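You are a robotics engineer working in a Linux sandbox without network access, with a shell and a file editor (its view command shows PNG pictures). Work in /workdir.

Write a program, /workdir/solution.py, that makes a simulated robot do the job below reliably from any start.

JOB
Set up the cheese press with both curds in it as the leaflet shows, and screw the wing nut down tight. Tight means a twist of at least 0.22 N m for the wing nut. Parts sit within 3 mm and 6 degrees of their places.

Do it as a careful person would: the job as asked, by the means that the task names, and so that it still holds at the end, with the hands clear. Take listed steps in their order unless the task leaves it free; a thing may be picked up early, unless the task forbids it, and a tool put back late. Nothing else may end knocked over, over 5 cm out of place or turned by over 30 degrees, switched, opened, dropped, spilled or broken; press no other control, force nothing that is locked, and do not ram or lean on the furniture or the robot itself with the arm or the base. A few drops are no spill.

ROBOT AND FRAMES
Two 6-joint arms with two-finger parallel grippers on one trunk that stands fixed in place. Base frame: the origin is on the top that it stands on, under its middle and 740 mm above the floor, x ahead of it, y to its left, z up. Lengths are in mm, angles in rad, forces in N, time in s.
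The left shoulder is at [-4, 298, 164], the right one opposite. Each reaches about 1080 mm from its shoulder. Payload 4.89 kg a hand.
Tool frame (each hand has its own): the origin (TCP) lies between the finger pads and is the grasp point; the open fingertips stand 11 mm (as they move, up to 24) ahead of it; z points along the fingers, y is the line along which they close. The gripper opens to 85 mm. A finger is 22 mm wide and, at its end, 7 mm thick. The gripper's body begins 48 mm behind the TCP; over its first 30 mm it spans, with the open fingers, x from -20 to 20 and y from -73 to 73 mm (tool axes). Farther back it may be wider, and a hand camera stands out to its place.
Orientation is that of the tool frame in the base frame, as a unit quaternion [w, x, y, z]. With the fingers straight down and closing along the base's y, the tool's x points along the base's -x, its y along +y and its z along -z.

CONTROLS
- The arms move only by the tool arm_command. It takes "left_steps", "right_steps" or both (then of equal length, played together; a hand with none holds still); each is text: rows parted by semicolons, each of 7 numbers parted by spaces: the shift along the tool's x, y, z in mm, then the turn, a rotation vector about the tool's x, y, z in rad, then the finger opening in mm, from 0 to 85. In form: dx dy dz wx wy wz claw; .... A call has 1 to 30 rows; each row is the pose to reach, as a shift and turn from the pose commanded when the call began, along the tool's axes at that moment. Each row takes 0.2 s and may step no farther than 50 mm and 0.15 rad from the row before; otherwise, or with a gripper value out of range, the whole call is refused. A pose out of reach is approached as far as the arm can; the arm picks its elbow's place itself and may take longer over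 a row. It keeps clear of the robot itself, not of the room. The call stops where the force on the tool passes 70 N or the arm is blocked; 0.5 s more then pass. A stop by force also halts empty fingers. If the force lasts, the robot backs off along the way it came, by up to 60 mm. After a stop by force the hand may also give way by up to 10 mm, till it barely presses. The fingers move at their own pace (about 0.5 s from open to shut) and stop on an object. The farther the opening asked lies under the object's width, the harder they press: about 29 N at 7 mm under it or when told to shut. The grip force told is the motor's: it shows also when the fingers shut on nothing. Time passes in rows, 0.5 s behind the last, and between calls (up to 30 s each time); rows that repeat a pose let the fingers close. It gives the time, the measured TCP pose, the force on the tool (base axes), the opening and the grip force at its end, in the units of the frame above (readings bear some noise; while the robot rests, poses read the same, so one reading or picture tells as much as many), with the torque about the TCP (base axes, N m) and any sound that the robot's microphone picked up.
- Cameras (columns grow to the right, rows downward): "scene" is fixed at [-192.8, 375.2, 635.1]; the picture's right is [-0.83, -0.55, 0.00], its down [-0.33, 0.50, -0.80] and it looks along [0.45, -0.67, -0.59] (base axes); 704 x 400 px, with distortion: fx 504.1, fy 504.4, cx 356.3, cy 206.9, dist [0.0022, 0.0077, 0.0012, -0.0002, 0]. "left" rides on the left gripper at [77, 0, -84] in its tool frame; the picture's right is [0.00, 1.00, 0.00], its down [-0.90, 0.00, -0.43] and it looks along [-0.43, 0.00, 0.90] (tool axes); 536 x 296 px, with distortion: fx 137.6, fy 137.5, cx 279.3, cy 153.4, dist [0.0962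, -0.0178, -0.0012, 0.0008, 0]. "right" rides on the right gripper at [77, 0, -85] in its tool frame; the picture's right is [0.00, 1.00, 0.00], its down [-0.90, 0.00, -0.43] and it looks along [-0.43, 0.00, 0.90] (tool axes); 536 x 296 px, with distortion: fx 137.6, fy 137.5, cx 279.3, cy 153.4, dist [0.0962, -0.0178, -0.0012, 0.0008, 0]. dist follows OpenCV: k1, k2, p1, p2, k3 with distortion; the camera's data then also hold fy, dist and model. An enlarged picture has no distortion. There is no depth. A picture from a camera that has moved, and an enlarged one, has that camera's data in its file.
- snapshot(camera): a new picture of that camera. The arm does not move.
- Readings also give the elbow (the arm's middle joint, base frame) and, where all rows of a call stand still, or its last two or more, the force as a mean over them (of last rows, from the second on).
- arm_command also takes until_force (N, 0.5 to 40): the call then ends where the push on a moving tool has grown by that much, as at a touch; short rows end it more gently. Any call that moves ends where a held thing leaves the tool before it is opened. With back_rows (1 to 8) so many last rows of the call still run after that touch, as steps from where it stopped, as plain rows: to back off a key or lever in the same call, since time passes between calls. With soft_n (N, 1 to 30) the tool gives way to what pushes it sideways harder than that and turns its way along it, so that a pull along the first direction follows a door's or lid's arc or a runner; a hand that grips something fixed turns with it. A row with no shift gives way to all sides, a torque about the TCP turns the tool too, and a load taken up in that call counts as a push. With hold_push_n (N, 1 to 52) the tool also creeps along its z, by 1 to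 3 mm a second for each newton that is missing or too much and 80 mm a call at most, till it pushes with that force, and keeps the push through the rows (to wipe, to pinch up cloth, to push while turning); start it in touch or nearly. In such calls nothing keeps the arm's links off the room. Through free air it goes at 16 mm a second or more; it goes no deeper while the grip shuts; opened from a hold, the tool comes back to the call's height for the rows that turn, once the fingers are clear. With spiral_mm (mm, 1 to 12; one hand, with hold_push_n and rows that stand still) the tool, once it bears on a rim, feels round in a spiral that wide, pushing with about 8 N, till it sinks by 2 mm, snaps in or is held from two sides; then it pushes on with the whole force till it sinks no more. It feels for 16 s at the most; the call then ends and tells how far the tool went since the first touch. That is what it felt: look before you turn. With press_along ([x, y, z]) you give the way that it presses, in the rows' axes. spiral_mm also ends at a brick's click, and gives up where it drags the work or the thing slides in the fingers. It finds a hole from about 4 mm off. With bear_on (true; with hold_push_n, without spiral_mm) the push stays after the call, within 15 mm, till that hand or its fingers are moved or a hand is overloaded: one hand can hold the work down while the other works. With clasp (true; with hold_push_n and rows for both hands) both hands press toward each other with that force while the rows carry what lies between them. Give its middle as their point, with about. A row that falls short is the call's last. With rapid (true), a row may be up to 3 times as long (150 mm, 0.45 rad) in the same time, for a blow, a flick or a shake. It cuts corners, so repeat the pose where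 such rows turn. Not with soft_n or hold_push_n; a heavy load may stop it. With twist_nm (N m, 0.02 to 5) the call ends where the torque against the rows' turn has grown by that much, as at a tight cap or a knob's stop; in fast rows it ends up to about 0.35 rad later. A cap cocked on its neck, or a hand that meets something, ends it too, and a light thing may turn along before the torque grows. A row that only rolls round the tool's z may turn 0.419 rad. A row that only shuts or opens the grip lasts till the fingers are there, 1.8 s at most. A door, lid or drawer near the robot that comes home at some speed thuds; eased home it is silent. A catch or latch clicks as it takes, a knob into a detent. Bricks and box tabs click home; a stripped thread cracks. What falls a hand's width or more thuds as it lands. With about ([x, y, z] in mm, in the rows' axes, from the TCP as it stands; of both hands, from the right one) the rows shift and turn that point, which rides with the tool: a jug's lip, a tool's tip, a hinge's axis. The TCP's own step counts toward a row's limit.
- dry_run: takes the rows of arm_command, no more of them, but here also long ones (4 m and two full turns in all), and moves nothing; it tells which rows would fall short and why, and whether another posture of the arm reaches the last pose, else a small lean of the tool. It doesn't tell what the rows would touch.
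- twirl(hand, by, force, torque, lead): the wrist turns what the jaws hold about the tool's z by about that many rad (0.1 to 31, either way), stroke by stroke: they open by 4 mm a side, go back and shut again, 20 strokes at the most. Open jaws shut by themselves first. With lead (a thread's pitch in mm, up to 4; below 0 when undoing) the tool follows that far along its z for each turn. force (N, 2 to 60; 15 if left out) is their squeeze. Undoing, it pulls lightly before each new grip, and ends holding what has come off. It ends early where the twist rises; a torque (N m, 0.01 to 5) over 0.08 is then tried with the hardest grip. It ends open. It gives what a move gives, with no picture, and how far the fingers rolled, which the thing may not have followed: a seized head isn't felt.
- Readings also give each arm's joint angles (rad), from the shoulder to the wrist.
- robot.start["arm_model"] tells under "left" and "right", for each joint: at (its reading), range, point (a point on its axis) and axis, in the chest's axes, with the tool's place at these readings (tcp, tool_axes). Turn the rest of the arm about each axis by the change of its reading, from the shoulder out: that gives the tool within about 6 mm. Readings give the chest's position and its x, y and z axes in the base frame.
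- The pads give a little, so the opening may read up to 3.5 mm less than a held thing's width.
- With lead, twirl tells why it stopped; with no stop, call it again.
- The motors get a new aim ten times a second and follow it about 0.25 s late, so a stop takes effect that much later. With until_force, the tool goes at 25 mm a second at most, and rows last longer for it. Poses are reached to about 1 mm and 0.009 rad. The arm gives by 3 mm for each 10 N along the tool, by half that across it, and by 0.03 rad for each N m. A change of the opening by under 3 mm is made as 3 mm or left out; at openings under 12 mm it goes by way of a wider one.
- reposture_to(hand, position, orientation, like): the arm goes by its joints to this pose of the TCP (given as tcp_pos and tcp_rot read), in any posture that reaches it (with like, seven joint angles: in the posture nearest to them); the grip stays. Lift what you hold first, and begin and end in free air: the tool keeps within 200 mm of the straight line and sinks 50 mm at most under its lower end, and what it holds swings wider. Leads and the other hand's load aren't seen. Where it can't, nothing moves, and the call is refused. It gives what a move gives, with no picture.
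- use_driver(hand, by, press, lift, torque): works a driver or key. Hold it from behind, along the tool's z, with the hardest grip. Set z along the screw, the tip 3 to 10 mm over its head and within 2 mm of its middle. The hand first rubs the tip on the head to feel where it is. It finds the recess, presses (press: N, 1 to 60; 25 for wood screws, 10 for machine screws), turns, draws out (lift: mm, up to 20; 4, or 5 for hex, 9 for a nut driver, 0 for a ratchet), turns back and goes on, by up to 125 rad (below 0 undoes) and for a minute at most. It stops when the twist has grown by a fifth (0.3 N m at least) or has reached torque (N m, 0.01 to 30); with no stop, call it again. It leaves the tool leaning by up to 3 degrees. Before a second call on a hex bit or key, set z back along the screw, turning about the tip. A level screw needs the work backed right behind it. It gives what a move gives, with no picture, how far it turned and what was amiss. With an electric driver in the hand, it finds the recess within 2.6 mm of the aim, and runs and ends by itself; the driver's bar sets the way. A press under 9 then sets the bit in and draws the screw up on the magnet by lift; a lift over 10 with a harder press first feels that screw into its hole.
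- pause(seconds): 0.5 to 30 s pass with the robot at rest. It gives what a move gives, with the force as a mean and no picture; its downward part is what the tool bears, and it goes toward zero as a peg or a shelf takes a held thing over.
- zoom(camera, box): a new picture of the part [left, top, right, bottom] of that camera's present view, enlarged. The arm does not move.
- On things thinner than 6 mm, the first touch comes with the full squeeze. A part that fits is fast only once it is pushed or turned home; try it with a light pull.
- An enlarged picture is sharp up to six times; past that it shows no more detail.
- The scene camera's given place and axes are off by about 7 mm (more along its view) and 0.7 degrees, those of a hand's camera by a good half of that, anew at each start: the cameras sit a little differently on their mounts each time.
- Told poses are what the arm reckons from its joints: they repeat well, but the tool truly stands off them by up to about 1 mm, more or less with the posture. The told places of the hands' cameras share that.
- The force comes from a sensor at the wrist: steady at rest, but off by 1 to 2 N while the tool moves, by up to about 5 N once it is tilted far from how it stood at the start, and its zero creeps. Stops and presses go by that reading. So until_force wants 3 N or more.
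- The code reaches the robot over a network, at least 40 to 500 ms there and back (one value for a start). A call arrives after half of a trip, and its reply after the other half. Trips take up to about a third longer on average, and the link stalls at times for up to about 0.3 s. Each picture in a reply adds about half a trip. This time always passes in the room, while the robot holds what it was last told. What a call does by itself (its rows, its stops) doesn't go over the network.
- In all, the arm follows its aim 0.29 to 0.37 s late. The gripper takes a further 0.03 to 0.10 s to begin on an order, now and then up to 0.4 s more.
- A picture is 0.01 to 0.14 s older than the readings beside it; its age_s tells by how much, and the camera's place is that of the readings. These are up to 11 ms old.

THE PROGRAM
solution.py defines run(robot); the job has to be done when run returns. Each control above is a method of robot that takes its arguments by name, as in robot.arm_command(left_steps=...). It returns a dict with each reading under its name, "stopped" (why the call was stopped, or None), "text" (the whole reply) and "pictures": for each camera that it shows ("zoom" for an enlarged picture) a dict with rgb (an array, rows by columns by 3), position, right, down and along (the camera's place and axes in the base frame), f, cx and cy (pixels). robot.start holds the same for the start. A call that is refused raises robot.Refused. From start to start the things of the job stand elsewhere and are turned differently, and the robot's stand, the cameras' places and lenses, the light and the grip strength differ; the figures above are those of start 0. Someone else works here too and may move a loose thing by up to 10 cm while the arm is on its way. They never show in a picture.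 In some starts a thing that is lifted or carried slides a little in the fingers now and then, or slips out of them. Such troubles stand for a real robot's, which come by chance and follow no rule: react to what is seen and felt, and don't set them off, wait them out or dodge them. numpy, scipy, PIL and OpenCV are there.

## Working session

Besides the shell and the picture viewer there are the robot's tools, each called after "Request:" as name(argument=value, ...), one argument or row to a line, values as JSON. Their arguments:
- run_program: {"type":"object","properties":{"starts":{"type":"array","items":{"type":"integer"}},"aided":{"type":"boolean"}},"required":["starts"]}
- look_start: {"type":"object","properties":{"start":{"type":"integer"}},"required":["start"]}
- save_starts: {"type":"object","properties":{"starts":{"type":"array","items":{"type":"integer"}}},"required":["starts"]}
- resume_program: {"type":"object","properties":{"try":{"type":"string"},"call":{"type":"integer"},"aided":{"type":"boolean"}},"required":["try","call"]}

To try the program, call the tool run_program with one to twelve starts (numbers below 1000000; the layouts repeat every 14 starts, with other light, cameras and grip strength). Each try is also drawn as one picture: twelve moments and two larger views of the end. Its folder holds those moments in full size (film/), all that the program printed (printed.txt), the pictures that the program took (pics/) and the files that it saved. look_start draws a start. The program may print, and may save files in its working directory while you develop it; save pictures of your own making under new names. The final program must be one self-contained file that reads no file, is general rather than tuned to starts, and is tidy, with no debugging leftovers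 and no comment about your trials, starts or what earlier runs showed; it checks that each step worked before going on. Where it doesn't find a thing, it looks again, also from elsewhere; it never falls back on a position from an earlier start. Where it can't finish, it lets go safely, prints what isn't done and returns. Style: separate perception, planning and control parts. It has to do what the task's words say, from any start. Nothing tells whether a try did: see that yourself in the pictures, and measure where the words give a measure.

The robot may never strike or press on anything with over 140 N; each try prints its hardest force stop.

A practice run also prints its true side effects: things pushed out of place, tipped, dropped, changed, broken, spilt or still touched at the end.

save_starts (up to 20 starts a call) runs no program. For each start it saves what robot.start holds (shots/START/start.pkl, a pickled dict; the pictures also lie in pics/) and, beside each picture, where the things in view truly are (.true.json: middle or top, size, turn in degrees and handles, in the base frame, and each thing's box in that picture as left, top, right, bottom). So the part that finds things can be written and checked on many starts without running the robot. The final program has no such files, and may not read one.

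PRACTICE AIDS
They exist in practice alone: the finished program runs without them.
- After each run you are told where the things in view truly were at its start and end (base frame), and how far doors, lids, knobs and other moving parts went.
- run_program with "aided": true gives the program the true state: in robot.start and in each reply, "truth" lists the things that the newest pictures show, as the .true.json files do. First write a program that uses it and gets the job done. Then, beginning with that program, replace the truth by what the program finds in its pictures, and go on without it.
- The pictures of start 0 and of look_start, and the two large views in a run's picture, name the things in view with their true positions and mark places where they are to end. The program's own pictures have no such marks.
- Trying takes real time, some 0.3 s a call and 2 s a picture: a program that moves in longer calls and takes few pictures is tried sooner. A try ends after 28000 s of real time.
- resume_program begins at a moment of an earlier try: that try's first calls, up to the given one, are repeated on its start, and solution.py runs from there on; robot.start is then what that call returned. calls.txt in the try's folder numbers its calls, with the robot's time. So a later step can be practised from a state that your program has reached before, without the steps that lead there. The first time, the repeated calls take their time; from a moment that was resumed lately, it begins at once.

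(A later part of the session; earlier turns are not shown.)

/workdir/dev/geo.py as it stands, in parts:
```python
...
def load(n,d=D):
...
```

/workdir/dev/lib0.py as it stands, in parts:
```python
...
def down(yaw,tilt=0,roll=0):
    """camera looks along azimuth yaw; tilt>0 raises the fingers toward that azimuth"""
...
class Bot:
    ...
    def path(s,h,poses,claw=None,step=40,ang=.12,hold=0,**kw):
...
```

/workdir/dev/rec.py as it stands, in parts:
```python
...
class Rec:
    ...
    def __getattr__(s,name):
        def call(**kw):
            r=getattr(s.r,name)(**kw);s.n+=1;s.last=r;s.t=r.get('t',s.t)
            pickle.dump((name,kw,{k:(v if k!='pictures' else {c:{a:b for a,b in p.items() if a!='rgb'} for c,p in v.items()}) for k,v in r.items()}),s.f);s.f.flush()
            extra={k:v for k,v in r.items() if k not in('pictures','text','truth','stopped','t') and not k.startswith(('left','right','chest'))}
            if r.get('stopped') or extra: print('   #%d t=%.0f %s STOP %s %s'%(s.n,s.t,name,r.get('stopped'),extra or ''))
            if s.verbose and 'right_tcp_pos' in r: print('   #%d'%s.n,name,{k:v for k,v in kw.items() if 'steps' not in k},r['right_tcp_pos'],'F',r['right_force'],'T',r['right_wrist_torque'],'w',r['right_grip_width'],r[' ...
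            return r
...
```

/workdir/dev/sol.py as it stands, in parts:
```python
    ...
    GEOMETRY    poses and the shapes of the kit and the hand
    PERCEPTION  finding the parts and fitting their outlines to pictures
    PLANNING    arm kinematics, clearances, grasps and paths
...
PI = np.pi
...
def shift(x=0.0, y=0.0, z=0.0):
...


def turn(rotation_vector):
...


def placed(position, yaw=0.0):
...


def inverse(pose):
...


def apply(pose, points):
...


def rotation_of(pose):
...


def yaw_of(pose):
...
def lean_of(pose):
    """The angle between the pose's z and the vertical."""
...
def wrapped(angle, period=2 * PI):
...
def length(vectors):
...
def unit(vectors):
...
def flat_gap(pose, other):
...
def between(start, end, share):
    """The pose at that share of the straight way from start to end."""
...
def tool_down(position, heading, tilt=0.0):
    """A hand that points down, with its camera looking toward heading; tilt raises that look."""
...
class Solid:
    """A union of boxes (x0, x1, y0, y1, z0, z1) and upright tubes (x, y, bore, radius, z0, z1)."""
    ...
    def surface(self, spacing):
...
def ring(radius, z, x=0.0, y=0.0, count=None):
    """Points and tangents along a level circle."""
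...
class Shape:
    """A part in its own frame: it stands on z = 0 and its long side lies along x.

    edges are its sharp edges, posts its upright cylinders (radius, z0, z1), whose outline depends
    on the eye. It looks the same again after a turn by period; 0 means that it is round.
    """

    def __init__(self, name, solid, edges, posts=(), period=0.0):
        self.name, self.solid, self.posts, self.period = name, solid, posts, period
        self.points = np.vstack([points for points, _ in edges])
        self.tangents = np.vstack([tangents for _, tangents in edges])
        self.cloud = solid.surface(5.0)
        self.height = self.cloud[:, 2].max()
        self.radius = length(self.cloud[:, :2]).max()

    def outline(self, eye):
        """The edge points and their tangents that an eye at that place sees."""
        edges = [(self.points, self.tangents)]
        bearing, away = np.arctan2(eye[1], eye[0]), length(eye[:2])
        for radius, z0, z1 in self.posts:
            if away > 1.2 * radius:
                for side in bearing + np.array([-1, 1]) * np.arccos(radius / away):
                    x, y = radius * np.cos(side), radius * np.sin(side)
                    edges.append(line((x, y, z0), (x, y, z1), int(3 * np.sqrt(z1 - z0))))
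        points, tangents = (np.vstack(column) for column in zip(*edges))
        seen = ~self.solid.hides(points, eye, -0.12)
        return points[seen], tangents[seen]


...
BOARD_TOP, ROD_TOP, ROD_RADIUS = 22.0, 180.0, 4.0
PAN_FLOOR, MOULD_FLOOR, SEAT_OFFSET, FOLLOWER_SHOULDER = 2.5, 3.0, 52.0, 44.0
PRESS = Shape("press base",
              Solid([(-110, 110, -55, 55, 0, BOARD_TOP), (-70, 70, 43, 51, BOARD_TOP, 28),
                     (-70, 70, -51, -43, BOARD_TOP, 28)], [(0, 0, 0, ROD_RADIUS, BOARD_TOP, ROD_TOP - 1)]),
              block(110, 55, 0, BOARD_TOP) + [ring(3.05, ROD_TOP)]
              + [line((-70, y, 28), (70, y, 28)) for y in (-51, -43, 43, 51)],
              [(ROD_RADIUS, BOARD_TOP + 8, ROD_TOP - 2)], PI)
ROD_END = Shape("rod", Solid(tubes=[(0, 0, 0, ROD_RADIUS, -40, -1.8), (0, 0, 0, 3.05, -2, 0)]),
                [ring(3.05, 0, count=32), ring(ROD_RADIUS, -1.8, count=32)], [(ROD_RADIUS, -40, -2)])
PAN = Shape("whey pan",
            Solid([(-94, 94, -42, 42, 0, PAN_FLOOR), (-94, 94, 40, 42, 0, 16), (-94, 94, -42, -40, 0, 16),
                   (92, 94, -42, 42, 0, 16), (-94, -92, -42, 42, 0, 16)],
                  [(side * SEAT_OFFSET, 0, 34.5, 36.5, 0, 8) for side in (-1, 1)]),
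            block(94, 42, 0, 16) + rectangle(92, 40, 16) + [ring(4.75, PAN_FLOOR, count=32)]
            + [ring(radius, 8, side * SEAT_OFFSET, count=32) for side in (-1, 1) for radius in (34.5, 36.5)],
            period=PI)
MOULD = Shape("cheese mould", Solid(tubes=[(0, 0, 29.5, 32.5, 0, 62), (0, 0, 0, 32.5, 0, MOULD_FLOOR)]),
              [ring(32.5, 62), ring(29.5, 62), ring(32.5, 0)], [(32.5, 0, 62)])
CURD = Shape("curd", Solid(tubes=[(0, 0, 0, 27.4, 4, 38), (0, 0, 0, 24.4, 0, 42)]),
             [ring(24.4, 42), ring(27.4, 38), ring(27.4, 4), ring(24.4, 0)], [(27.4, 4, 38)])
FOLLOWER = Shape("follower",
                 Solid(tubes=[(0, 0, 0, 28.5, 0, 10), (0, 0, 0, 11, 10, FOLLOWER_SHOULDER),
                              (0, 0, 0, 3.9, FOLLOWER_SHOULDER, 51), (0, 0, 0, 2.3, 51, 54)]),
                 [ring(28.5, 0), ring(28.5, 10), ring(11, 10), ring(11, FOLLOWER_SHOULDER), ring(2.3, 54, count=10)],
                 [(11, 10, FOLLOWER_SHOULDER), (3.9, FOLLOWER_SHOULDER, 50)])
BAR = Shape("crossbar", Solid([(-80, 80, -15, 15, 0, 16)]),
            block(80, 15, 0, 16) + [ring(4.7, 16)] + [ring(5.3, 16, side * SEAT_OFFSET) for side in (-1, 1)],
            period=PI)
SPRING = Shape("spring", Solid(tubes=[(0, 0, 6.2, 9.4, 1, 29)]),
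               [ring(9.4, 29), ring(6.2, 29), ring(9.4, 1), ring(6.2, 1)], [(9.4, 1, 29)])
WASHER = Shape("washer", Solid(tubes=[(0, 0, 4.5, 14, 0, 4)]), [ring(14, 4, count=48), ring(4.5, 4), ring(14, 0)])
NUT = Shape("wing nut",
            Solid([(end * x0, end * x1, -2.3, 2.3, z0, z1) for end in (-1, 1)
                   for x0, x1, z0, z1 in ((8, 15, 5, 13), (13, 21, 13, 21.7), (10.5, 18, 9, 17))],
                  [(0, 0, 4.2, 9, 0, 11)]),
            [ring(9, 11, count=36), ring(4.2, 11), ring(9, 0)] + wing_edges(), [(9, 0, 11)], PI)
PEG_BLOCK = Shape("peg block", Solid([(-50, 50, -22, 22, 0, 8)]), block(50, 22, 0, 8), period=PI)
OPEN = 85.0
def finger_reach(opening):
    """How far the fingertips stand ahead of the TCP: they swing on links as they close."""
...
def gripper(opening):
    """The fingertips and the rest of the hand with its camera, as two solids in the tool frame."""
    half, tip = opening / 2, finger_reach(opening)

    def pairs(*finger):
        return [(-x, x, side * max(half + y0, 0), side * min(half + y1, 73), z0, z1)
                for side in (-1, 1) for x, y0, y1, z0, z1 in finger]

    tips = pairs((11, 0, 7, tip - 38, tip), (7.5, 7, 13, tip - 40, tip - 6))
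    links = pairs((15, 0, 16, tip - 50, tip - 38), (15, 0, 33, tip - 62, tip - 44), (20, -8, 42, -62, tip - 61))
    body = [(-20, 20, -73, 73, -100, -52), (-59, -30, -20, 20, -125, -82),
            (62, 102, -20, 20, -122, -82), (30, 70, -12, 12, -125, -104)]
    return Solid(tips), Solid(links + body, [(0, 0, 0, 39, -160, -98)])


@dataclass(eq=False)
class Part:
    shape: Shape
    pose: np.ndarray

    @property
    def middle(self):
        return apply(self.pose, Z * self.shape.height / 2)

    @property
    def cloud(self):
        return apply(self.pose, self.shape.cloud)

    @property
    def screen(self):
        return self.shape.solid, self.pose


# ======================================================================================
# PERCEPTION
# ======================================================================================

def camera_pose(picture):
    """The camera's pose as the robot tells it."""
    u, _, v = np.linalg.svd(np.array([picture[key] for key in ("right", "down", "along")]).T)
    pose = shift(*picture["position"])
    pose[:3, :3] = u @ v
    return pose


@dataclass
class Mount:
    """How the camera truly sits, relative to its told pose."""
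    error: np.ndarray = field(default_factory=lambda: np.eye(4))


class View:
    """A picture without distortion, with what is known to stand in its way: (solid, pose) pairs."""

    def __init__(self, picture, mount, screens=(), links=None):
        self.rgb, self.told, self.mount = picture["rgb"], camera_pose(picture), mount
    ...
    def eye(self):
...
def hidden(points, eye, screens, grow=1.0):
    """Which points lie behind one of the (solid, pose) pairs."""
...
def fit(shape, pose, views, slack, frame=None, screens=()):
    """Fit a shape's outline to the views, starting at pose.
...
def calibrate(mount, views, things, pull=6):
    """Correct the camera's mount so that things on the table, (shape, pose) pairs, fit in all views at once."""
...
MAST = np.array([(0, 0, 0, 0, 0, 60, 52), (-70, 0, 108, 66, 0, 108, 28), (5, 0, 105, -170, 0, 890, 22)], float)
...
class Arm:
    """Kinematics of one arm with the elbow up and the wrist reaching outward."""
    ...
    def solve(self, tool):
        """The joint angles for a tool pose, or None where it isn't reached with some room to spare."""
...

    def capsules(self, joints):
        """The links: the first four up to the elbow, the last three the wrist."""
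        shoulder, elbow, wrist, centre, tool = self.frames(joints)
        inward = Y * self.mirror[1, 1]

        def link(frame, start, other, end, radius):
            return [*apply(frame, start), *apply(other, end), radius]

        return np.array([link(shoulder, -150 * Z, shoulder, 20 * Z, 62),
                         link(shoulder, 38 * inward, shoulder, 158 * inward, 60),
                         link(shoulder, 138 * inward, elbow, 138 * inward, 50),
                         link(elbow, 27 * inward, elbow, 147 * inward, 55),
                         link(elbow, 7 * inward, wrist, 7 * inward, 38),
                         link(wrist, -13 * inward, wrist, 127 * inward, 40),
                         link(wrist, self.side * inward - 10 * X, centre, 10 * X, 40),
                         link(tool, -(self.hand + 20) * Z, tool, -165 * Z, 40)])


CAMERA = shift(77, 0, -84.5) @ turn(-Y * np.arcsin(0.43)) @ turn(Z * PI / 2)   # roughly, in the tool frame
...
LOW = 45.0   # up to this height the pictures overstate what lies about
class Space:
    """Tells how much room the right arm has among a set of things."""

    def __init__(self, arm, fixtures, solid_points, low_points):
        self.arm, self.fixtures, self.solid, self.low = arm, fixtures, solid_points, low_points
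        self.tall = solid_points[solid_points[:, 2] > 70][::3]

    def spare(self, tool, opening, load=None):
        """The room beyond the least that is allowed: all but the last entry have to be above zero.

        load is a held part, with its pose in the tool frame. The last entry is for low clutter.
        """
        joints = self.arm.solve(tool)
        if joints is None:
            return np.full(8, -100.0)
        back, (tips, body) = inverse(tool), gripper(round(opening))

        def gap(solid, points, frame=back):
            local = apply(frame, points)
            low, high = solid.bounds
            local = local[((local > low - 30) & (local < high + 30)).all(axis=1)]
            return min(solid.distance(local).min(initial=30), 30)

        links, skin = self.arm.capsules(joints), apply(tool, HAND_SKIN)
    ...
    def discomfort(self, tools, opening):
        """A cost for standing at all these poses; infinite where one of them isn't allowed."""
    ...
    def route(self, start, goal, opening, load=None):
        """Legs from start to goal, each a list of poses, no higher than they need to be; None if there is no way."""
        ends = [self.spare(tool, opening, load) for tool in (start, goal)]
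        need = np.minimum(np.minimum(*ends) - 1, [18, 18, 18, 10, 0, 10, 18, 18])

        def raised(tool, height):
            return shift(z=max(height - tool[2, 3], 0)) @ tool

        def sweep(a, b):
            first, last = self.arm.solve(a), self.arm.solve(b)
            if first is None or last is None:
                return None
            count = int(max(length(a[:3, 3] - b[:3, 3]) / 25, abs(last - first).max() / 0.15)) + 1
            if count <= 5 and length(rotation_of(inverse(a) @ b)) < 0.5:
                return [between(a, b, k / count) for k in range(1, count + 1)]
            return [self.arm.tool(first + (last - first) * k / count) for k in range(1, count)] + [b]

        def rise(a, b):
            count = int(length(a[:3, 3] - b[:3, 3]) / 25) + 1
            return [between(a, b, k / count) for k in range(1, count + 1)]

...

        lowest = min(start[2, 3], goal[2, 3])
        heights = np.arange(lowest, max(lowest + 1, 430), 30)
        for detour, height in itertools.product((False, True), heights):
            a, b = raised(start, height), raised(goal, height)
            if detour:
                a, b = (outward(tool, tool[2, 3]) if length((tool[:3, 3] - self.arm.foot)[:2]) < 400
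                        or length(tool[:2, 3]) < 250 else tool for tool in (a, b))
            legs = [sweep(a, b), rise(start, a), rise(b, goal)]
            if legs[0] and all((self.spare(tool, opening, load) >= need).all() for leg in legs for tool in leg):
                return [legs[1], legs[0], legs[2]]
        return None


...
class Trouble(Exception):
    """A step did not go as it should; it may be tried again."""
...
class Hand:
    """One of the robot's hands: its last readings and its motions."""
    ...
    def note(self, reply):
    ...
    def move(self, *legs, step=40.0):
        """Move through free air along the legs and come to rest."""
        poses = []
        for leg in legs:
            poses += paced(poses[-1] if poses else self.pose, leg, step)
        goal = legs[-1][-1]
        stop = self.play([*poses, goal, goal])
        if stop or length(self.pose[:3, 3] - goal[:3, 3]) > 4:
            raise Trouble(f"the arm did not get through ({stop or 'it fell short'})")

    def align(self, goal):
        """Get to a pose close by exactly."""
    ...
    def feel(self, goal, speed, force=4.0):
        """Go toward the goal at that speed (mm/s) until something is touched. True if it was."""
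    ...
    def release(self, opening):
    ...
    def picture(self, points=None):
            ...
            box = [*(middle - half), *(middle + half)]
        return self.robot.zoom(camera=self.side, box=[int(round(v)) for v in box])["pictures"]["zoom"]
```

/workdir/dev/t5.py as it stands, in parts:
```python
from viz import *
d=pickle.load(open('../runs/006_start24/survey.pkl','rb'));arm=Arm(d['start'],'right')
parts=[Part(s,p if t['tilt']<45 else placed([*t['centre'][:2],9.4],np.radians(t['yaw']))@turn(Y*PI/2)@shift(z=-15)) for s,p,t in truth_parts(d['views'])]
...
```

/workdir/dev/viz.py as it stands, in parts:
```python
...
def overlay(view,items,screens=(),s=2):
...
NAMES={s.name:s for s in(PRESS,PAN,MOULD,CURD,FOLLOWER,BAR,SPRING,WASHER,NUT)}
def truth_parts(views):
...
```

View /workdir/dev/a.png

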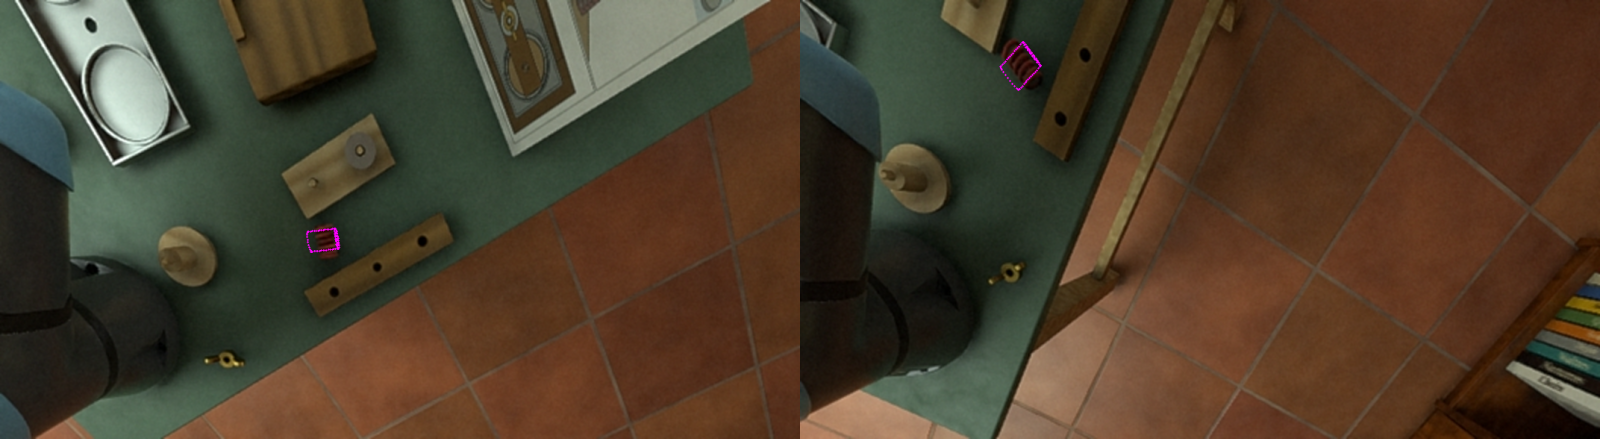

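```bash
cd /workdir; python3 - <<'E'
import re
def sub(f,a,b,n=1):
    s=open(f).read(); assert a in s,(f,a); open(f,'w').write(s.replace(a,b,n))
g='src/s0_geometry.py'
sub(g,'''    on the eye. It looks the same again after a turn by period; 0 means that it is round.
    """

    def __init__(self, name, solid, edges, posts=(), period=0.0):
        self.name, self.solid, self.posts, self.period = name, solid, posts, period
''','''    on the eye. It looks the same again after a turn by period; 0 means that it is round. A
    reversible part is the same upside down.
    """

    def __init__(self, name, solid, edges, posts=(), period=0.0, reversible=False):
        self.name, self.solid, self.posts, self.period, self.reversible = name, solid, posts, period, reversible
''')
sub(g,'''        self.radius = length(self.cloud[:, :2]).max()
''','''        self.radius = length(self.cloud[:, :2]).max()

    def guises(self, pose):
        """All poses that put the shape where this one does."""
        if not self.period and lean_of(pose) > 0.02:
            pose = pose @ turn(Z * np.arctan2(pose[2, 1], pose[2, 0]))
        flips = [np.eye(4), shift(z=self.height) @ turn(Y * PI)][:1 + self.reversible]
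        return [pose @ flip @ turn(Z * spin) for flip in flips
                for spin in np.arange(0, 2 * PI - 0.01, self.period or PI / 12)]
''')
sub(g,"[(27.4, 4, 38)])","[(27.4, 4, 38)], reversible=True)")
sub(g,'''            period=PI)
SPRING''','''            period=PI, reversible=True)
SPRING''')
sub(g,"[(9.4, 1, 29)])","[(9.4, 1, 29)], reversible=True)")
sub(g,'''Solid(tubes=[(0, 0, 6.2, 9.4, 1, 29)])''','''Solid(tubes=[(0, 0, 6.2, 9.4, 1, 29), (0, 0, 7.3, 8.3, 0, 30)])''')
sub(g,"[ring(14, 4, count=48), ring(4.5, 4), ring(14, 0)])","\n               [ring(14, 4, count=48), ring(4.5, 4), ring(14, 0)], reversible=True)")
sub(g,"0, 4)]), \n","0, 4)]),\n")
sub(g,'''    """The fingertips and the rest of the hand with its camera, as two solids in the tool frame."""''',
'''    """Solids in the tool frame: the fingertips, the rest of the hand, and what the camera sees of it."""''')
sub(g,"return Solid(tips), Solid(links + body, [(0, 0, 0, 39, -160, -98)])","return Solid(tips), Solid(links + body, [(0, 0, 0, 39, -160, -98)]), Solid(tips + links + body[:1])")
p='src/s2b_plan.py'
sub(p,"back, (tips, body) = inverse(tool)","back, (tips, body, _) = inverse(tool)")
sub(p,'''        ends = [self.spare(tool, opening, load) for tool in (start, goal)]
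        need = np.minimum(np.minimum(*ends) - 1, [18, 18, 18, 10, 0, 10, 18, 18])
''','''        ends = [(tool, self.spare(tool, opening, load)) for tool in (start, goal)]

        def roomy(tool):
            need = [[15, 15, 15, 10, 0, 10, 15, 15], *(spare - 1 + 0.15 * flat_gap(end, tool) for end, spare in ends)]
            return (self.spare(tool, opening, load) >= np.min(need, axis=0)).all()
''')
sub(p,"all((self.spare(tool, opening, load) >= need).all() for leg in legs for tool in leg)","all(roomy(tool) for leg in legs for tool in leg)")
s=open(p).read()
s=s[:s.index('@dataclass\nclass Hold')]+'''@dataclass
class Hold:
    """A way to hold a part: the point between the pads, and how far the fingertips reach past it."""
    width: float
    opening: float
    point: tuple
    bite: float
    cost: float = 0.0

    def tool(self, tilt):
        """The tool's pose in the part's frame."""
        return tool_down(self.point, 0, tilt) @ shift(z=self.bite - finger_reach(self.width))


HOLDS = {
    PAN: [Hold(2, 16, (x, y, 12.5), 3.6, cost) for x, cost in ((30, 0), (-30, 1)) for y in (-41, 41)],
    MOULD: [Hold(65, OPEN, (0, 0, 52), 10)],
    CURD: [Hold(55, 76, (0, 0, 35), 5), Hold(55, 76, (0, 0, 24), 8, 6)],
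    FOLLOWER: [Hold(22, 44, (0, 0, 34), 10)],
    BAR: [Hold(30, 52, (x, 0, 9), 6, cost) for x, cost in ((0, 0), (28, 1), (-28, 2))],
    SPRING: [Hold(19, 40, (0, 0, 18), 8), Hold(19, 40, (0, 0, 18), 3, 1), Hold(19, 40, (0, 0, 15), 0, 2)],
    WASHER: [Hold(28, 46, (0, 0, 2), 3.5), Hold(28, 46, (0, 0, 2), 1.1, 1)],
    NUT: [Hold(18, 36, (0, 0, 6), 4), Hold(18, 36, (0, 0, 9), 2, 1)],
}
TILTS = (0.0, 0.25, -0.25, 0.45, -0.45, 0.65, -0.65, 0.8, -0.8, -0.95)
STANDOFF = 45.0


@dataclass(eq=False)
class Seat:
    """Where a part belongs on the press. The heights are those of its underside."""
    shape: Shape
    offset: float   # along the board, from the rod
    level: float    # when it is home
    entry: float    # where it first meets what guides it

    def home(self, press):
        return press @ shift(self.offset, 0, self.level)


@dataclass
class Grasp:
    hold: Hold
    part: np.ndarray   # the part's pose, in the guise that tool refers to
    tool: np.ndarray   # the tool's pose in the part's frame
    cost: float


def backed(tool, distance):
    return tool @ shift(z=-distance)


def way_to_take(space, part, hold, tilt):
    """The roomiest grasp with that hold and tilt, or None."""
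    grip = hold.tool(tilt)
    own = apply(inverse(grip), part.shape.cloud)
    if min(solid.distance(own).min() for solid in gripper(round(hold.opening))) < 0.5:
        return None
    best = Grasp(hold, part.pose, grip, np.inf)
    for pose in part.shape.guises(part.pose):
        tool = pose @ grip
        if abs(tool[2, 1]) < 0.25 and tool[2, 2] < -0.5:
            cost = space.discomfort([tool, backed(tool, STANDOFF)], hold.opening)
            cost += hold.cost + 2 * abs(tilt) + 2 * (1 + tool[2, 2]) + 3 * abs(tool[2, 1])
            if cost < best.cost:
                best = Grasp(hold, pose, grip, cost)
    return best if np.isfinite(best.cost) else None


def release_pose(shape, target, grip, rim, opening):
    """Where the tool lets go: with the part at the target, or higher if the fingers would meet a rim."""
    tool = target @ grip
    tips = apply(tool, gripper(round(opening))[0].corners)[:, 2].min()
    return shift(z=max(rim + 1.5 - tips, 0) if shape is CURD else 0) @ tool


def way_to_set(space, shape, target, entry, hold, grip):
    """The cost and the guise of the target in which the hand has most room all the way down."""
    best, opening = (np.inf, None), min(hold.opening, hold.width + 12)
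    for pose in shape.guises(target):
        if pose[2, 2] > 0:
            tool, top = release_pose(shape, pose, grip, entry, hold.width), shift(z=entry + 10 - pose[2, 3]) @ pose @ grip
            cost = space.discomfort([tool, between(tool, top, 0.5), top, shift(z=30) @ tool], opening)
            if cost < best[0]:
                best = cost, pose
    return best


def choose_grasp(around, at_seat, part, seat, press):
    """The best grasp for a loose part, and whether it also serves to seat the part."""
    direct, indirect = [], []
    for tilt, hold in itertools.product(TILTS, HOLDS[part.shape]):
        if any(cost < hold.cost + 2 * abs(tilt) + 1 for cost, _ in direct):
            continue
        grasp = way_to_take(around, part, hold, tilt)
        if grasp:
            indirect.append((grasp.cost, grasp))
            if not tilt or part.shape not in (PAN, NUT):
                cost, _ = way_to_set(at_seat, part.shape, seat.home(press), seat.entry, hold, grasp.tool)
                if np.isfinite(cost):
                    direct.append((grasp.cost + cost / 2, grasp))
    if not indirect:
        return None, False
    return min(direct or indirect, key=lambda way: way[0])[1], bool(direct)


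def vantages(space, tool, opening, load, target, screens, through=False):
    """Two poses near tool and turned like it that together show best where the target is.

    With through, the second one is tool itself.
    """
    level = turn(Z * yaw_of(tool))[:3, :3]
    offsets = [level @ step for step in itertools.product((0, -70, -35, 35, 70), (0, -75, 75), (0, 35, 70))]
    poses, knowledge = [], []
    for offset in offsets:
        pose = shift(*offset) @ tool
        if offset.any() and space.spare(pose, opening, load)[:-1].min() < 3:
            continue
        camera = pose @ CAMERA
        points = apply(target.pose, target.shape.outline(apply(inverse(target.pose), camera[:3, 3]))[0])
        local = apply(inverse(camera), points)
        own = [(gripper(round(opening))[2], pose)] + ([(load.shape.solid, pose @ load.pose)] if load else [])
        seen = (abs(local[:, :2]) < [1.3, 0.85] * local[:, 2:]).all(axis=1)
        seen &= ~hidden(points, camera[:3, 3], [*own, *screens], 2.0)
        ray = target.middle - camera[:3, 3]
        poses.append(pose)
        knowledge.append(seen.mean() ** 2 * (np.eye(3) - np.outer(unit(ray), unit(ray))) * (200 / length(ray)) ** 2)

    def doubt(pair):
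        a, b = pair
        spread = np.diag(np.linalg.inv(knowledge[a] + knowledge[b] + 0.01 * np.eye(3))) @ [1, 1, 0.4]
        return np.log(spread) + (flat_gap(poses[a], poses[b]) + 1.5 * length((poses[b] - tool)[:3, 3])) / 600

    pairs = itertools.product(range(len(poses)), range(1 if through else len(poses)))
    return [poses[k] for k in min(pairs, key=doubt)]


def free_spot(space, part, hold, grip, press):
    """An upright pose on the bare table for a part, where the hand can set it down and take it well."""
    taken = cKDTree(np.vstack([space.solid, space.low])[:, :2])
    spots = [np.array([x, y, 0.0]) for x in range(120, 500, 20) for y in range(-480, 200, 20)]
    spots = [spot for spot in spots if length((spot - space.arm.foot)[:2]) > 270 and length(spot) > 190]
    room = taken.query(np.array(spots)[:, :2])[0].clip(0, part.shape.radius + 50)
    detour = np.array([length(spot - part.pose[:3, 3]) + length(spot - press[:3, 3]) for spot in spots])
    for k in np.argsort(detour / 40 - room)[:60]:
        for yaw in np.arange(0, part.shape.period or 0.1, PI / 6):
            pose = placed(spots[k], yaw)
            if taken.query(apply(pose, part.shape.cloud)[:, :2])[0].min() > 12:
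                _, pose = way_to_set(space, part.shape, pose, 0.0, hold, grip)
                if pose is not None and any(way_to_take(space, Part(part.shape, pose), h, 0.0)
                                            for h in HOLDS[part.shape] if not h.cost):
                    return pose
    return None
'''
open(p,'w').write(s)
E
cat > src/s4_job.py <<'E'


# ======================================================================================
# THE JOB
# ======================================================================================

PAN_TOP = BOARD_TOP + PAN_FLOOR
CURD_TOP = PAN_TOP + MOULD_FLOOR + CURD.height
BAR_TOP = CURD_TOP + FOLLOWER_SHOULDER + BAR.height
SIDES = (SEAT_OFFSET, -SEAT_OFFSET)
LEAFLET = [
    Seat(PAN, 0, BOARD_TOP, ROD_TOP),
    *(Seat(MOULD, side, PAN_TOP, BOARD_TOP + 8) for side in SIDES),
    *(Seat(CURD, side, PAN_TOP + MOULD_FLOOR, PAN_TOP + MOULD.height) for side in SIDES),
    *(Seat(FOLLOWER, side, CURD_TOP, PAN_TOP + MOULD.height) for side in SIDES),
    Seat(BAR, 0, BAR_TOP - BAR.height, ROD_TOP),
    Seat(SPRING, 0, BAR_TOP, ROD_TOP),
    Seat(WASHER, 0, BAR_TOP + SPRING.height, ROD_TOP),
    Seat(NUT, 0, BAR_TOP + SPRING.height + WASHER.height, ROD_TOP),
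]
OVERHEAD = 380.0   # the hand clears all that stands on the table at this height
# Where the hand looks from: distance and bearing from the arm's foot, and its heading.
SURVEY = [(330, -60, -150), (330, -25, -120), (480, -15, -90), (580, -10, -30), (640, 0, -80), (660, 18, -20),
          (720, 42, 0), (620, 50, 0), (560, 68, 0), (480, 48, -30), (330, 70, -20), (330, 40, -50),
          (330, 10, -80), (480, 15, -30)]


class Missing(Trouble):
    """A part is not where it was seen before."""

    def __init__(self, part):
        super().__init__(f"the {part.shape.name} is not where it was")
        self.part = part


class Workshop:
    """The robot at the table, with what it knows about the things on it."""

    def __init__(self, robot):
        self.robot = robot
        self.hand, self.arm, self.mount = Hand(robot, "right"), Arm(robot.start, "right"), Mount()
        self.fixtures, self.clutter = MAST, np.zeros((0, 3))
        self.press, self.loose, self.built = None, [], {}
        self.load = None   # the held part, with its pose in the tool frame

    # ---- getting about and looking ----

    @property
    def parts(self):
        return [self.press, *self.built.values(), *self.loose] if self.press else []

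    def space(self, *without):
        low = self.clutter[:, 2] < LOW
        clouds = [part.cloud for part in self.parts if part not in without]
        return Space(self.arm, self.fixtures, np.vstack([self.clutter[~low], *clouds]), self.clutter[low])

    def screens(self, target):
        return [part.screen for part in self.parts if part is not target and flat_gap(part.pose, target.pose) < 200
                and not (target.shape is ROD_END and part is self.press)]

    def travel(self, goal):
        legs = self.space().route(self.hand.pose, goal, max(self.hand.opening, self.hand.width), self.load)
        if legs is None:
            raise Trouble("there is no free way for the arm")
        self.hand.move(*legs)

    def look(self, part=None, margin=8.0):
        points = None
        if part:
            low, high = part.shape.solid.bounds
            points = apply(part.pose, list(itertools.product(*zip(low - margin, high + margin))))
        picture = self.hand.picture(points)
        screens = [(gripper(round(self.hand.width))[2], self.hand.pose)]
        if self.load:
            screens.append((self.load.shape.solid, self.hand.pose @ self.load.pose))
        return View(picture, self.mount, screens)

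    def clear_the_view(self):
        """Raise both hands and turn the left arm out of the way."""
        hand, arm = Hand(self.robot, "left"), Arm(self.robot.start, "left")
        for each in (self.hand, hand):
            each.move([shift(z=max(OVERHEAD - each.pose[2, 3], 0)) @ each.pose])
        hand.move(arm.sweep(hand.pose, tool_down([380, 650, OVERHEAD + 40], 0.5)))
        self.fixtures = np.vstack([MAST, arm.capsules(hand.joints)])

    def survey(self):
        views = []
        for distance, bearing, heading in SURVEY:
            position = apply(placed(self.arm.foot * [1, 1, 0], np.radians(bearing)), [distance, 0, OVERHEAD])
            self.hand.move(self.arm.sweep(self.hand.pose, tool_down(position, np.radians(heading))))
            views.append(self.look())
        return views

    def refit(self, part, views, reach, tilt=0.0):
        """Fit a part to the views, letting it be off by about reach mm."""
        turnable = min(reach / part.shape.radius, 0.2) if part.shape.period else 0
        pose, quality = fit(part.shape, part.pose, views, [reach, reach, 1.5, tilt, tilt, turnable],
                            screens=self.screens(part))
        log("refit", part.shape.name, len(views), (pose - part.pose)[:3, 3], np.degrees(wrapped(yaw_of(pose) - yaw_of(part.pose))), np.degrees(lean_of(pose)), quality, show=(views, part.shape, pose, self.screens(part)))
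        if quality < 0.3:
            raise Missing(part)
        part.pose = pose

    def inspect(self, part, tool, through=False, tilt=0.0):
        """Measure a part from two places near the tool pose."""
        views, opening = [], max(self.hand.opening, self.hand.width)
        for pose in vantages(self.space(), tool, opening, self.load, part, self.screens(part), through):
            self.travel(pose)
            views.append(self.look(part))
        self.refit(part, views, 2.5, tilt)

    def check_load(self):
        """Measure how the held part lies between the fingers."""
        load, self.load = self.load, None
        view = self.look(Part(load.shape, self.hand.pose @ load.pose))
        self.load, tool = load, self.hand.pose
        frame = tool @ shift(z=finger_reach(self.hand.width) - 6)
        sag = 0.03 if load.shape is PAN else 0.006
        pose, quality = fit(load.shape, tool @ load.pose, [view], [1.0, 0.5, 1.0, sag, 0.03, 0.006], frame)
        change = inverse(tool @ load.pose) @ pose
        log("load", load.shape.name, (inverse(tool) @ pose - load.pose)[:3, 3], np.degrees(rotation_of(change)), quality, show=([view], load.shape, pose, []))
        load.pose = inverse(tool) @ pose

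    # ---- taking and setting down ----

    def take(self, part, seat):
        """Pick a loose part up. Returns the hold and whether the part can be seated with it."""
        grasp, direct = choose_grasp(self.space(part), self.space(part), part, seat, self.press.pose)
        if grasp is None:
            raise Trouble(f"the hand can't get at the {part.shape.name}")
        log("grasp", grasp.hold, np.degrees(lean_of(grasp.tool)), grasp.cost, direct)
        part.pose = grasp.part
        self.hand.opening = grasp.hold.opening
        leaning = 0.05 if min(lean_of(part.pose), PI - lean_of(part.pose)) > 0.03 else 0
        self.inspect(part, backed(part.pose @ grasp.tool, STANDOFF), True, leaning)
        tool = part.pose @ grasp.tool
        self.hand.align(backed(tool, STANDOFF - 10))
        if self.hand.feel(tool, 20):
            self.hand.move([backed(tool, STANDOFF)])
            raise Missing(part)
        self.hand.align(tool)
        if not self.hand.grip(grasp.hold.width):
            self.hand.release(grasp.hold.opening)
            self.hand.move([backed(tool, STANDOFF)])
            raise Missing(part)
        self.load = Part(part.shape, inverse(self.hand.pose) @ part.pose)
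        self.loose.remove(part)
        self.hand.move([shift(z=16) @ tool], step=8.0)
        self.check_load()
        return grasp.hold, direct

    def let_go(self, hold):
        """Open the fingers and draw back. Returns the part as it was left."""
        part = Part(self.load.shape, self.hand.pose @ self.load.pose)
        self.load = None
        self.hand.release(min(hold.opening, hold.width + 12))
        self.hand.move([shift(z=30) @ self.hand.pose], step=10.0)
        return part

    def set_aside(self, hold):
        """Stand the held part on the table, to take it again in a better way."""
        grip = inverse(self.load.pose)
        spot = free_spot(self.space(), Part(self.load.shape, self.hand.pose @ self.load.pose), hold, grip, self.press.pose)
        if spot is None:
            raise Trouble(f"there is no room to set the {self.load.shape.name} down")
        self.travel(shift(z=12) @ spot @ grip)
        self.check_load()
        grip = inverse(self.load.pose)
        self.hand.align(shift(z=8) @ spot @ grip)
        self.hand.feel(shift(z=-3) @ spot @ grip, 6, 3)
        part = self.let_go(hold)
        part.pose = spot
        self.loose.append(part)
        return part

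    # ---- seating ----

    def move_press(self, change):
        for part in (self.press, *self.built.values()):
            part.pose = change @ part.pose

    def sight(self, seat, tool):
        """Measure the seat from near the tool pose. Returns the part's home."""
        if seat.offset:
            shape = PAN if seat.shape is MOULD else MOULD
            guide = next(part for s, part in self.built.items() if s.shape is shape and s.offset in (0, seat.offset))
            self.inspect(guide, tool)
            home = guide.pose @ shift(seat.offset if shape is PAN else 0, 0, PAN_FLOOR if shape is PAN else 0)
            rise = 0 if shape is PAN else seat.level - PAN_TOP
            return placed(home[:3, 3] + Z * rise, yaw_of(self.press.pose))
        tip = Part(ROD_END, self.press.pose @ shift(z=ROD_TOP))
        self.inspect(tip, tool)
        self.move_press(shift(*(tip.pose - self.press.pose @ shift(z=ROD_TOP))[:3, 3]))
        if seat.shape.period and seat.shape is not NUT:
            board = Part(PRESS, self.press.pose)
            self.refit(self.press, [self.look(self.press)], 1.0)
            turned, self.press.pose = yaw_of(inverse(board.pose) @ self.press.pose), board.pose
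            self.move_press(board.pose @ turn(Z * turned) @ inverse(board.pose))
        return seat.home(self.press.pose)

    def put(self, seat, hold):
        """Bring the held part home."""
        shape, rise = seat.shape, seat.entry - seat.level
        planned = seat.home(self.press.pose)
        _, target = way_to_set(self.space(), shape, planned, seat.entry, hold, inverse(self.load.pose))
        if target is None:
            raise Trouble(f"the hand has no room to seat the {shape.name}")
        guise = inverse(planned) @ target
        target = self.sight(seat, shift(z=rise + 14) @ target @ inverse(self.load.pose)) @ guise
        self.travel(shift(z=rise + 12) @ target @ inverse(self.load.pose))
        self.check_load()
        grip = inverse(self.load.pose)
        home = release_pose(shape, target, grip, seat.entry + target[2, 3] - seat.level, hold.width)
        self.hand.align(shift(z=rise + 4) @ target @ grip)
        if shape is NUT:
            return self.screw(target, grip)
        touched = self.hand.feel(shift(z=rise - 7) @ target @ grip, 5)
        log("entry", touched, (self.hand.pose @ self.load.pose - target)[:3, 3], rise, self.hand.force)
        if not touched and rise > 25:
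            touched = self.hand.feel(shift(z=12) @ home, 25)
            log("slide", touched, (self.hand.pose @ self.load.pose - target)[:3, 3], self.hand.force)
        if not touched:
            touched = self.hand.feel(shift(z=0 if shape is CURD else -4) @ home, 5)
            log("home", touched, (self.hand.pose @ self.load.pose - target)[:3, 3], self.hand.force)
        if (self.hand.pose - home)[2, 3] > 2.5:
            raise Trouble(f"the {shape.name} did not go home")
        part = self.let_go(hold)
        part.pose = target
        self.built[seat] = part
        self.refit(part, [self.look(part)], 1.5, 0.02)

    def fit_part(self, seat):
        part = min((p for p in self.loose if p.shape is seat.shape), key=lambda p: flat_gap(p.pose, self.press.pose))
        hold, direct = self.take(part, seat)
        if not direct:
            hold, direct = self.take(self.set_aside(hold), seat)
        self.put(seat, hold)
E
python3 - <<'E'
def sub(f,a,b,n=1):
    s=open(f).read(); assert a in s,(f,a); open(f,'w').write(s.replace(a,b,n))
p='/workdir/src/s2b_plan.py'
s=open(p).read()
i=s.index("        def sweep(a, b):");j=s.index("        def rise(a, b):")
s=s[:i]+s[j:]
s=s.replace("legs = [sweep(a, b),","legs = [self.arm.sweep(a, b),")
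open(p,'w').write(s)
sub('/workdir/src/s2a_arm.py','''    def capsules(self''','''    def sweep(self, start, goal):
        """Poses from start to goal: a straight line if it is short, else by the joints. None if out of reach."""
        first, last = self.solve(start), self.solve(goal)
        if first is None or last is None:
            return None
        count = int(max(length((goal - start)[:3, 3]) / 25, abs(last - first).max() / 0.15)) + 1
        if count <= 7 and length(rotation_of(inverse(start) @ goal)) < 0.5:
            return [between(start, goal, k / count) for k in range(1, count + 1)]
        return [self.tool(first + (last - first) * k / count) for k in range(1, count)] + [goal]

    def capsules(self''')
c='/workdir/src/s3_control.py'
sub(c,'''        return self.robot.zoom(camera=self.side, box=[int(round(v)) for v in box])["pictures"]["zoom"]''',
'''        picture = self.robot.zoom(camera=self.side, box=[int(round(v)) for v in box])["pictures"]["zoom"]
        self.pose = camera_pose(picture) @ inverse(self.camera)
        return picture''')
sub(c,"if stop or length(self.pose[:3, 3] - goal[:3, 3]) > 4:","if stop or length(self.pose[:3, 3] - goal[:3, 3]) > 8:")
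E
cat > dev/drv.py <<'E'
"""dev driver: logging, overlays, aided perception, checkpoints"""
import sys; sys.path.insert(0,'/workdir/dev')
import sol, pickle, os, time, traceback
from viz import *
from rec import Rec
R=[None]
def fmt(a):
    if isinstance(a,(float,np.floating)): return '%.2f'%a
    return str(a)
def log(*a,show=None):
    print('[#%d]'%R[0].n,*map(fmt,a))
    if show:
        views,shape,pose,screens=show
        name='v%03d_%s_%s'%(R[0].n,a[0],shape.name.split()[-1])
        cv2.imwrite(name+'.jpg',np.hstack([cv2.resize(overlay(v,[(shape,pose)],screens),(1072,588)) for v in views[-3:]]))
sol.log=log
def all_truth(robot):
    return robot.things
def aided_survey(w,robot):
    seen=[]
    z=robot.zoom
    def zoom(**k):
        r=z(**k); seen.append(dict(r['pictures']['zoom'],truth=r.get('truth'))); return r
    robot.zoom=zoom
    V=w.survey(); del robot.zoom
    pickle.dump(dict(views=seen,start=robot.start,tools=[v.screens[0][1] for v in V]),open('survey.pkl','wb'))
    parts=[]
    for s,p,t in truth_parts(seen):
        if t['tilt']>45: p=placed([*t['centre'][:2],9.4],np.radians(t['yaw']+90))@turn(Y*PI/2)@shift(z=-15);p=fit(s,p,V,[2,2,1,0,0,.3])[0]
        elif t['tilt']>2: p=fit(s,p,V,[2,2,1,.1,.1,0])[0]
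        parts.append(Part(s,p))
    cal=[p for p in parts if p.shape in(PRESS,PAN,MOULD,BAR)]
    poses,q=calibrate(w.mount,V,[(p.shape,p.pose) for p in cal])
    for p,T in zip(cal,poses): p.pose=T
    log('mount',w.mount.error[:3,3],rotation_of(w.mount.error)*1000,q)
    w.press=[p for p in parts if p.shape is PRESS][0]; w.loose=[p for p in parts if p is not w.press]
    pts=[];done=set()
    for v in seen:
        for t in v['truth']:
            k=(t['name'],tuple(t['centre']))
            if t['name'] in NAMES or k in done: continue
            done.add(k);a,b,c=np.array(t['size'])/2
            P=Solid([(-a,a,-b,b,-c,c)]).surface(10)
            P=apply(placed(t['centre'],np.radians(t['yaw'])),P)
            if 'leaflet' in t['name']:
                L=apply(inverse(placed(t['centre'],np.radians(t['yaw']))),P);L=L[L[:,2]==L[:,2].max()] if 0 else L
                g=np.stack(np.meshgrid(np.linspace(-a,a,43),np.linspace(-b,b,40)),-1).reshape(-1,2)
                P=apply(placed([*t['centre'][:2],0],np.radians(t['yaw'])),np.c_[g,np.zeros(len(g))])
                P[:,2]=np.clip((P[:,0]-P[:,0].min()+5)/135*265,0,265)
            pts.append(P)
    w.clutter=np.vstack(pts)
def save(w,robot,tag):
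    st=dict(mount=w.mount.error,fixtures=w.fixtures,clutter=w.clutter,press=w.press.pose,loose=[(p.shape.name,p.pose) for p in w.loose],
        built=[(LEAFLET.index(s),p.pose) for s,p in w.built.items()],load=w.load and (w.load.shape.name,w.load.pose),camera=w.hand.camera,opening=w.hand.opening,holding=w.hand.holding,start=robot.start,extra={k:v for k,v in w.__dict__.items() if k in('table',)})
    pickle.dump(st,open('state_%s.pkl'%tag,'wb')); log('checkpoint',tag,'t',robot.t)
def restore(robot,f):
    st=pickle.load(open(f,'rb'));now=robot.start;robot.start=st['start']
    w=Workshop(robot)
    if 'right_tcp_pos' not in now: now=robot.pause(seconds=.5)
    w.hand.note(now);w.mount.error=st['mount'];w.fixtures=st['fixtures'];w.clutter=st['clutter'];w.press=Part(PRESS,st['press'])
    N=dict(NAMES);N[PEG_BLOCK.name]=PEG_BLOCK
    w.loose=[Part(N[n],p) for n,p in st['loose']];w.built={LEAFLET[k]:Part(LEAFLET[k].shape,p) for k,p in st['built']}
    w.load=st['load'] and Part(N[st['load'][0]],st['load'][1]);w.hand.opening=st['opening'];w.hand.holding=st['holding'];w.__dict__.update(st['extra'])
    return w
E
cat > solution.py <<'E'
import sys; sys.path.insert(0,'/workdir/dev')
from drv import *
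def run(robot):
    robot=R[0]=Rec(robot,verbose=False)
    w=Workshop(robot); w.clear_the_view(); aided_survey(w,robot); save(w,robot,'survey')
    for k,seat in enumerate(LEAFLET[:-1]):
        t=time.time()
        w.fit_part(seat); save(w,robot,k); log('real',time.time()-t)
E
python3 dev/mk.py; cd dev; python3 -c "import drv"; python3 - <<'E'
import json
for s in range(14):
    T={}
    for c in ('scene','left','right'):
        for t in json.load(open(f'/workdir/shots/{s}/pics/000_{c}.true.json'))['things']: T[(t['name'],tuple(t['centre']))]=t
    print(s,' '.join('%s(%d,%d)'%(k[0].split()[-1][:4],*k[1][:2]) for k in T if k[0] in('press base','whey pan','cheese mould','curd','follower','crossbar','spring','washer','wing nut')))
E
```

```text
0 base(389,-191) pan(248,-187) moul(420,93) curd(269,-15) foll(161,-344) moul(152,32) curd(553,82) foll(326,-357) cros(279,-443) spri(229,-327) wash(457,-353) nut(141,-262)
1 base(392,-194) pan(236,-195) moul(79,-113) curd(196,92) foll(121,-269) moul(335,123) curd(454,77) foll(226,-449) cros(375,-444) spri(240,-329) wash(455,-365) nut(239,-375)
2 base(387,-189) pan(127,-206) moul(139,99) curd(360,90) moul(251,35) curd(509,93) foll(293,-358) cros(337,-443) spri(467,-418) wash(444,-361) nut(227,-263)
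3 base(340,-196) pan(142,-195) moul(133,-48) curd(339,80) foll(186,-377) moul(239,106) curd(462,-5) foll(307,-373) cros(403,-451) spri(479,-143) wash(463,-367) nut(449,-271)
4 base(399,-382) pan(235,-421) moul(120,-281) curd(247,-201) foll(193,-566) moul(334,-92) curd(445,-105) foll(317,-565) cros(367,-665) spri(398,-606) wash(448,-561) nut(110,-579)
5 base(396,-180) pan(180,-189) moul(184,4) curd(445,111) foll(270,-346) moul(182,109) curd(366,8) foll(182,-347) cros(329,-432) spri(350,-327) wash(460,-366) nut(208,-471)
6 base(391,-192) pan(262,-296) moul(261,-123) curd(520,46) foll(8,-302) curd(319,80) cros(421,-438) spri(484,-87) wash(453,-361) nut(273,-454)
7 base(368,-287) pan(234,-287) moul(82,-273) curd(265,-122) foll(162,-490) moul(290,-9) curd(451,21) foll(258,-442) cros(373,-557) spri(459,-182) wash(388,-464) nut(235,-559)
8 base(402,-208) pan(136,-180) moul(103,34) curd(362,97) foll(169,-304) moul(248,-12) curd(275,106) foll(259,-352) cros(392,-448) spri(449,-56) wash(439,-364)
9 base(367,-182) pan(230,-200) moul(143,61) curd(415,109) foll(209,-366) moul(268,84) curd(247,-32) foll(319,-381) cros(346,-463) spri(153,-234) wash(448,-362) nut(480,-476)
10 base(411,-253) pan(245,-231) moul(130,14) curd(238,-82) foll(135,-257) moul(309,73) curd(574,-2) foll(189,-409) cros(354,-516) spri(321,-469) wash(393,-423) nut(152,-514)
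11 base(412,-184) pan(121,-120) moul(210,130) moul(348,107) curd(433,86) foll(239,-367) cros(345,-449) spri(311,-322) wash(468,-352) nut(256,-261)
12 base(368,-187) pan(192,-157) moul(251,86) curd(462,0) foll(224,-337) moul(361,132) curd(141,136) cros(398,-451) spri(464,-125) wash(444,-362) nut(278,-458)
13 base(432,-172) pan(107,-166) moul(318,131) curd(418,6) moul(286,-275) curd(543,44) foll(293,-367) cros(226,-445) spri(391,-418) wash(467,-333) nut(474,-458)
```

Request:
run_program(
  starts=[9],
  aided=true,
)

```text
start 9: the program crashed; ended at 111 s after 58 calls; force stops 0; side effects: press pan is still touched; picture: runs/008_start9/film.png
truly, at the start (base frame, mm): press base middle [367.0, -182.0, 90.0], turned -95.0 degrees; whey pan middle [230.0, -200.0, 8.0], turned -92.0 degrees; cheese mould middle [143.0, 61.0, 31.0], turned 161.0 degrees; curd middle [415.0, 109.0, 21.0], turned 141.0 degrees; follower middle [209.0, -366.0, 27.0], turned 158.0 degrees; cheese mould middle [268.0, 84.0, 31.0], turned -83.0 degrees; curd middle [247.0, -32.0, 21.0], turned 67.0 degrees; follower middle [319.0, -381.0, 27.0], turned -79.0 degrees; crossbar middle [346.0, -463.0, 8.0], turned 173.0 degrees; spring middle [153.0, -234.0, 15.0], turned 13.0 degrees; washer middle [448.0, -362.0, 22.0], turned -95.0 degrees; wing nut middle [480.0, -476.0, 11.0], turned 8.0 degrees; peg block middle [422.0, -360.0, 13.0], turned -5.0 degrees; cheese pressing frame leaflet middle [612.0, -237.0, 133.0], turned -90.0 degrees; airlock middle [423.0, 215.0, 43.0], turned -90.0 degrees; curd slate middle [398.0, -7.0, 4.0], turned -90.0 degrees
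truly, at the end (base frame, mm): press base middle [367.0, -182.0, 90.0], turned -95.0 degrees; whey pan middle [366.0, -182.0, 32.0], turned -95.0 degrees; cheese mould middle [143.0, 61.0, 31.0], turned 161.0 degrees; curd middle [415.0, 109.0, 21.0], turned 141.0 degrees; follower middle [209.0, -366.0, 27.0], turned 158.0 degrees; cheese mould middle [268.0, 84.0, 31.0], turned -83.0 degrees; curd middle [247.0, -32.0, 21.0], turned 67.0 degrees; follower middle [319.0, -381.0, 27.0], turned -79.0 degrees; crossbar middle [346.0, -463.0, 8.0], turned 173.0 degrees; spring middle [153.0, -234.0, 15.0], turned 13.0 degrees; washer middle [448.0, -362.0, 22.0], turned -95.0 degrees; wing nut middle [480.0, -476.0, 11.0], turned 8.0 degrees; curd slate middle [398.0, -7.0, 4.0], turned -90.0 degrees; peg block middle [422.0, -360.0, 13.0], turned -5.0 degrees; cheese pressing frame leaflet middle [612.0, -237.0, 133.0], turned -90.0 degrees; airlock middle [313.0, 215.0, 43.0], turned -90.0 degrees
1.98 times; it has an f, cx and cy of its own': ''}
   #27 t=47 zoom STOP None {'1.98 times; it has an f, cx and cy of its own': ''}
   #29 t=50 zoom STOP None {'1.98 times; it has an f, cx and cy of its own': ''}
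   #31 t=53 zoom STOP None {'1.98 times; it has an f, cx and cy of its own': ''}
[#31] mount [-0.75  1.48 -0.87] [-3.47 -1.49  4.27] 0.71
[#31] checkpoint survey t 53.30
[#31] grasp Hold(width=2, opening=16, point=(30, 41, 12.5), bite=3.6, cost=0) 180.00 0.71 True
   #33 t=63 zoom STOP None {'1.03 times; it has an f, cx and cy of its own': ''}
   #35 t=65 zoom STOP None {'1.34 times; it has an f, cx and cy of its own': ''}
[#35] refit whey pan 2 [-1.12 -0.27 -0.95] 0.06 0.00 0.69
   #45 t=82 zoom STOP None {'1.03 times; it has an f, cx and cy of its own': ''}
[#45] load whey pan [0.87 1.59 1.09] [ 2.23  0.66 -0.26] 0.69
   #47 t=86 zoom STOP None {'4.85 times; it has an f, cx and cy of its own': ''}
   #49 t=89 zoom STOP None {'5.67 times; it has an f, cx and cy of its own': ''}
[#49] refit rod 2 [-0.65 -0.45 -2.33] 0.00 0.00 0.75
   #50 t=89 zoom STOP None {'1.28 times; it has an f, cx and cy of its own': ''}
[#50] refit press base 1 [-0.2   0.45  0.06] -0.00 0.00 0.78
   #52 t=92 zoom STOP None {'1.03 times; it has an f, cx and cy of its own': ''}
[#52] load whey pan [-0.79  0.11  1.67] [ 0.7  -1.48  0.23] 0.70
[#56] entry False [  0.13   0.31 151.24] 158.00 [-0.3 -0.1 -1.7]
[#57] slide False [-0.27  0.11 12.44] [ 0.8  0.3 -0.6]
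   #58 t=111 arm_command STOP stopped in row 13 (right hand): the force on the tool changed by as much as was asked; the commanded pose now lies on the row's line, as far along as the tool got {'stopped in row 13 (right hand)': "the force on the tool changed by as much as was asked; the commanded pose now lies on the row's line, as far along as the tool got"}
[#58] home True [-0.27 -0.39  2.94] [1.4 0.4 0.2]
Traceback (most recent call last):
  File "solution.py", line 8, in run
    w.fit_part(seat); save(w,robot,k); log('real',time.time()-t)
    ~~~~~~~~~~^^^^^^
  File "/workdir/dev/sol.py", line 1237, in fit_part
    self.put(seat, hold)
    ~~~~~~~~^^^^^^^^^^^^
  File "/workdir/dev/sol.py", line 1226, in put
    raise Trouble(f"the {shape.name} did not go home")
sol.Trouble: the whey pan did not go home
```

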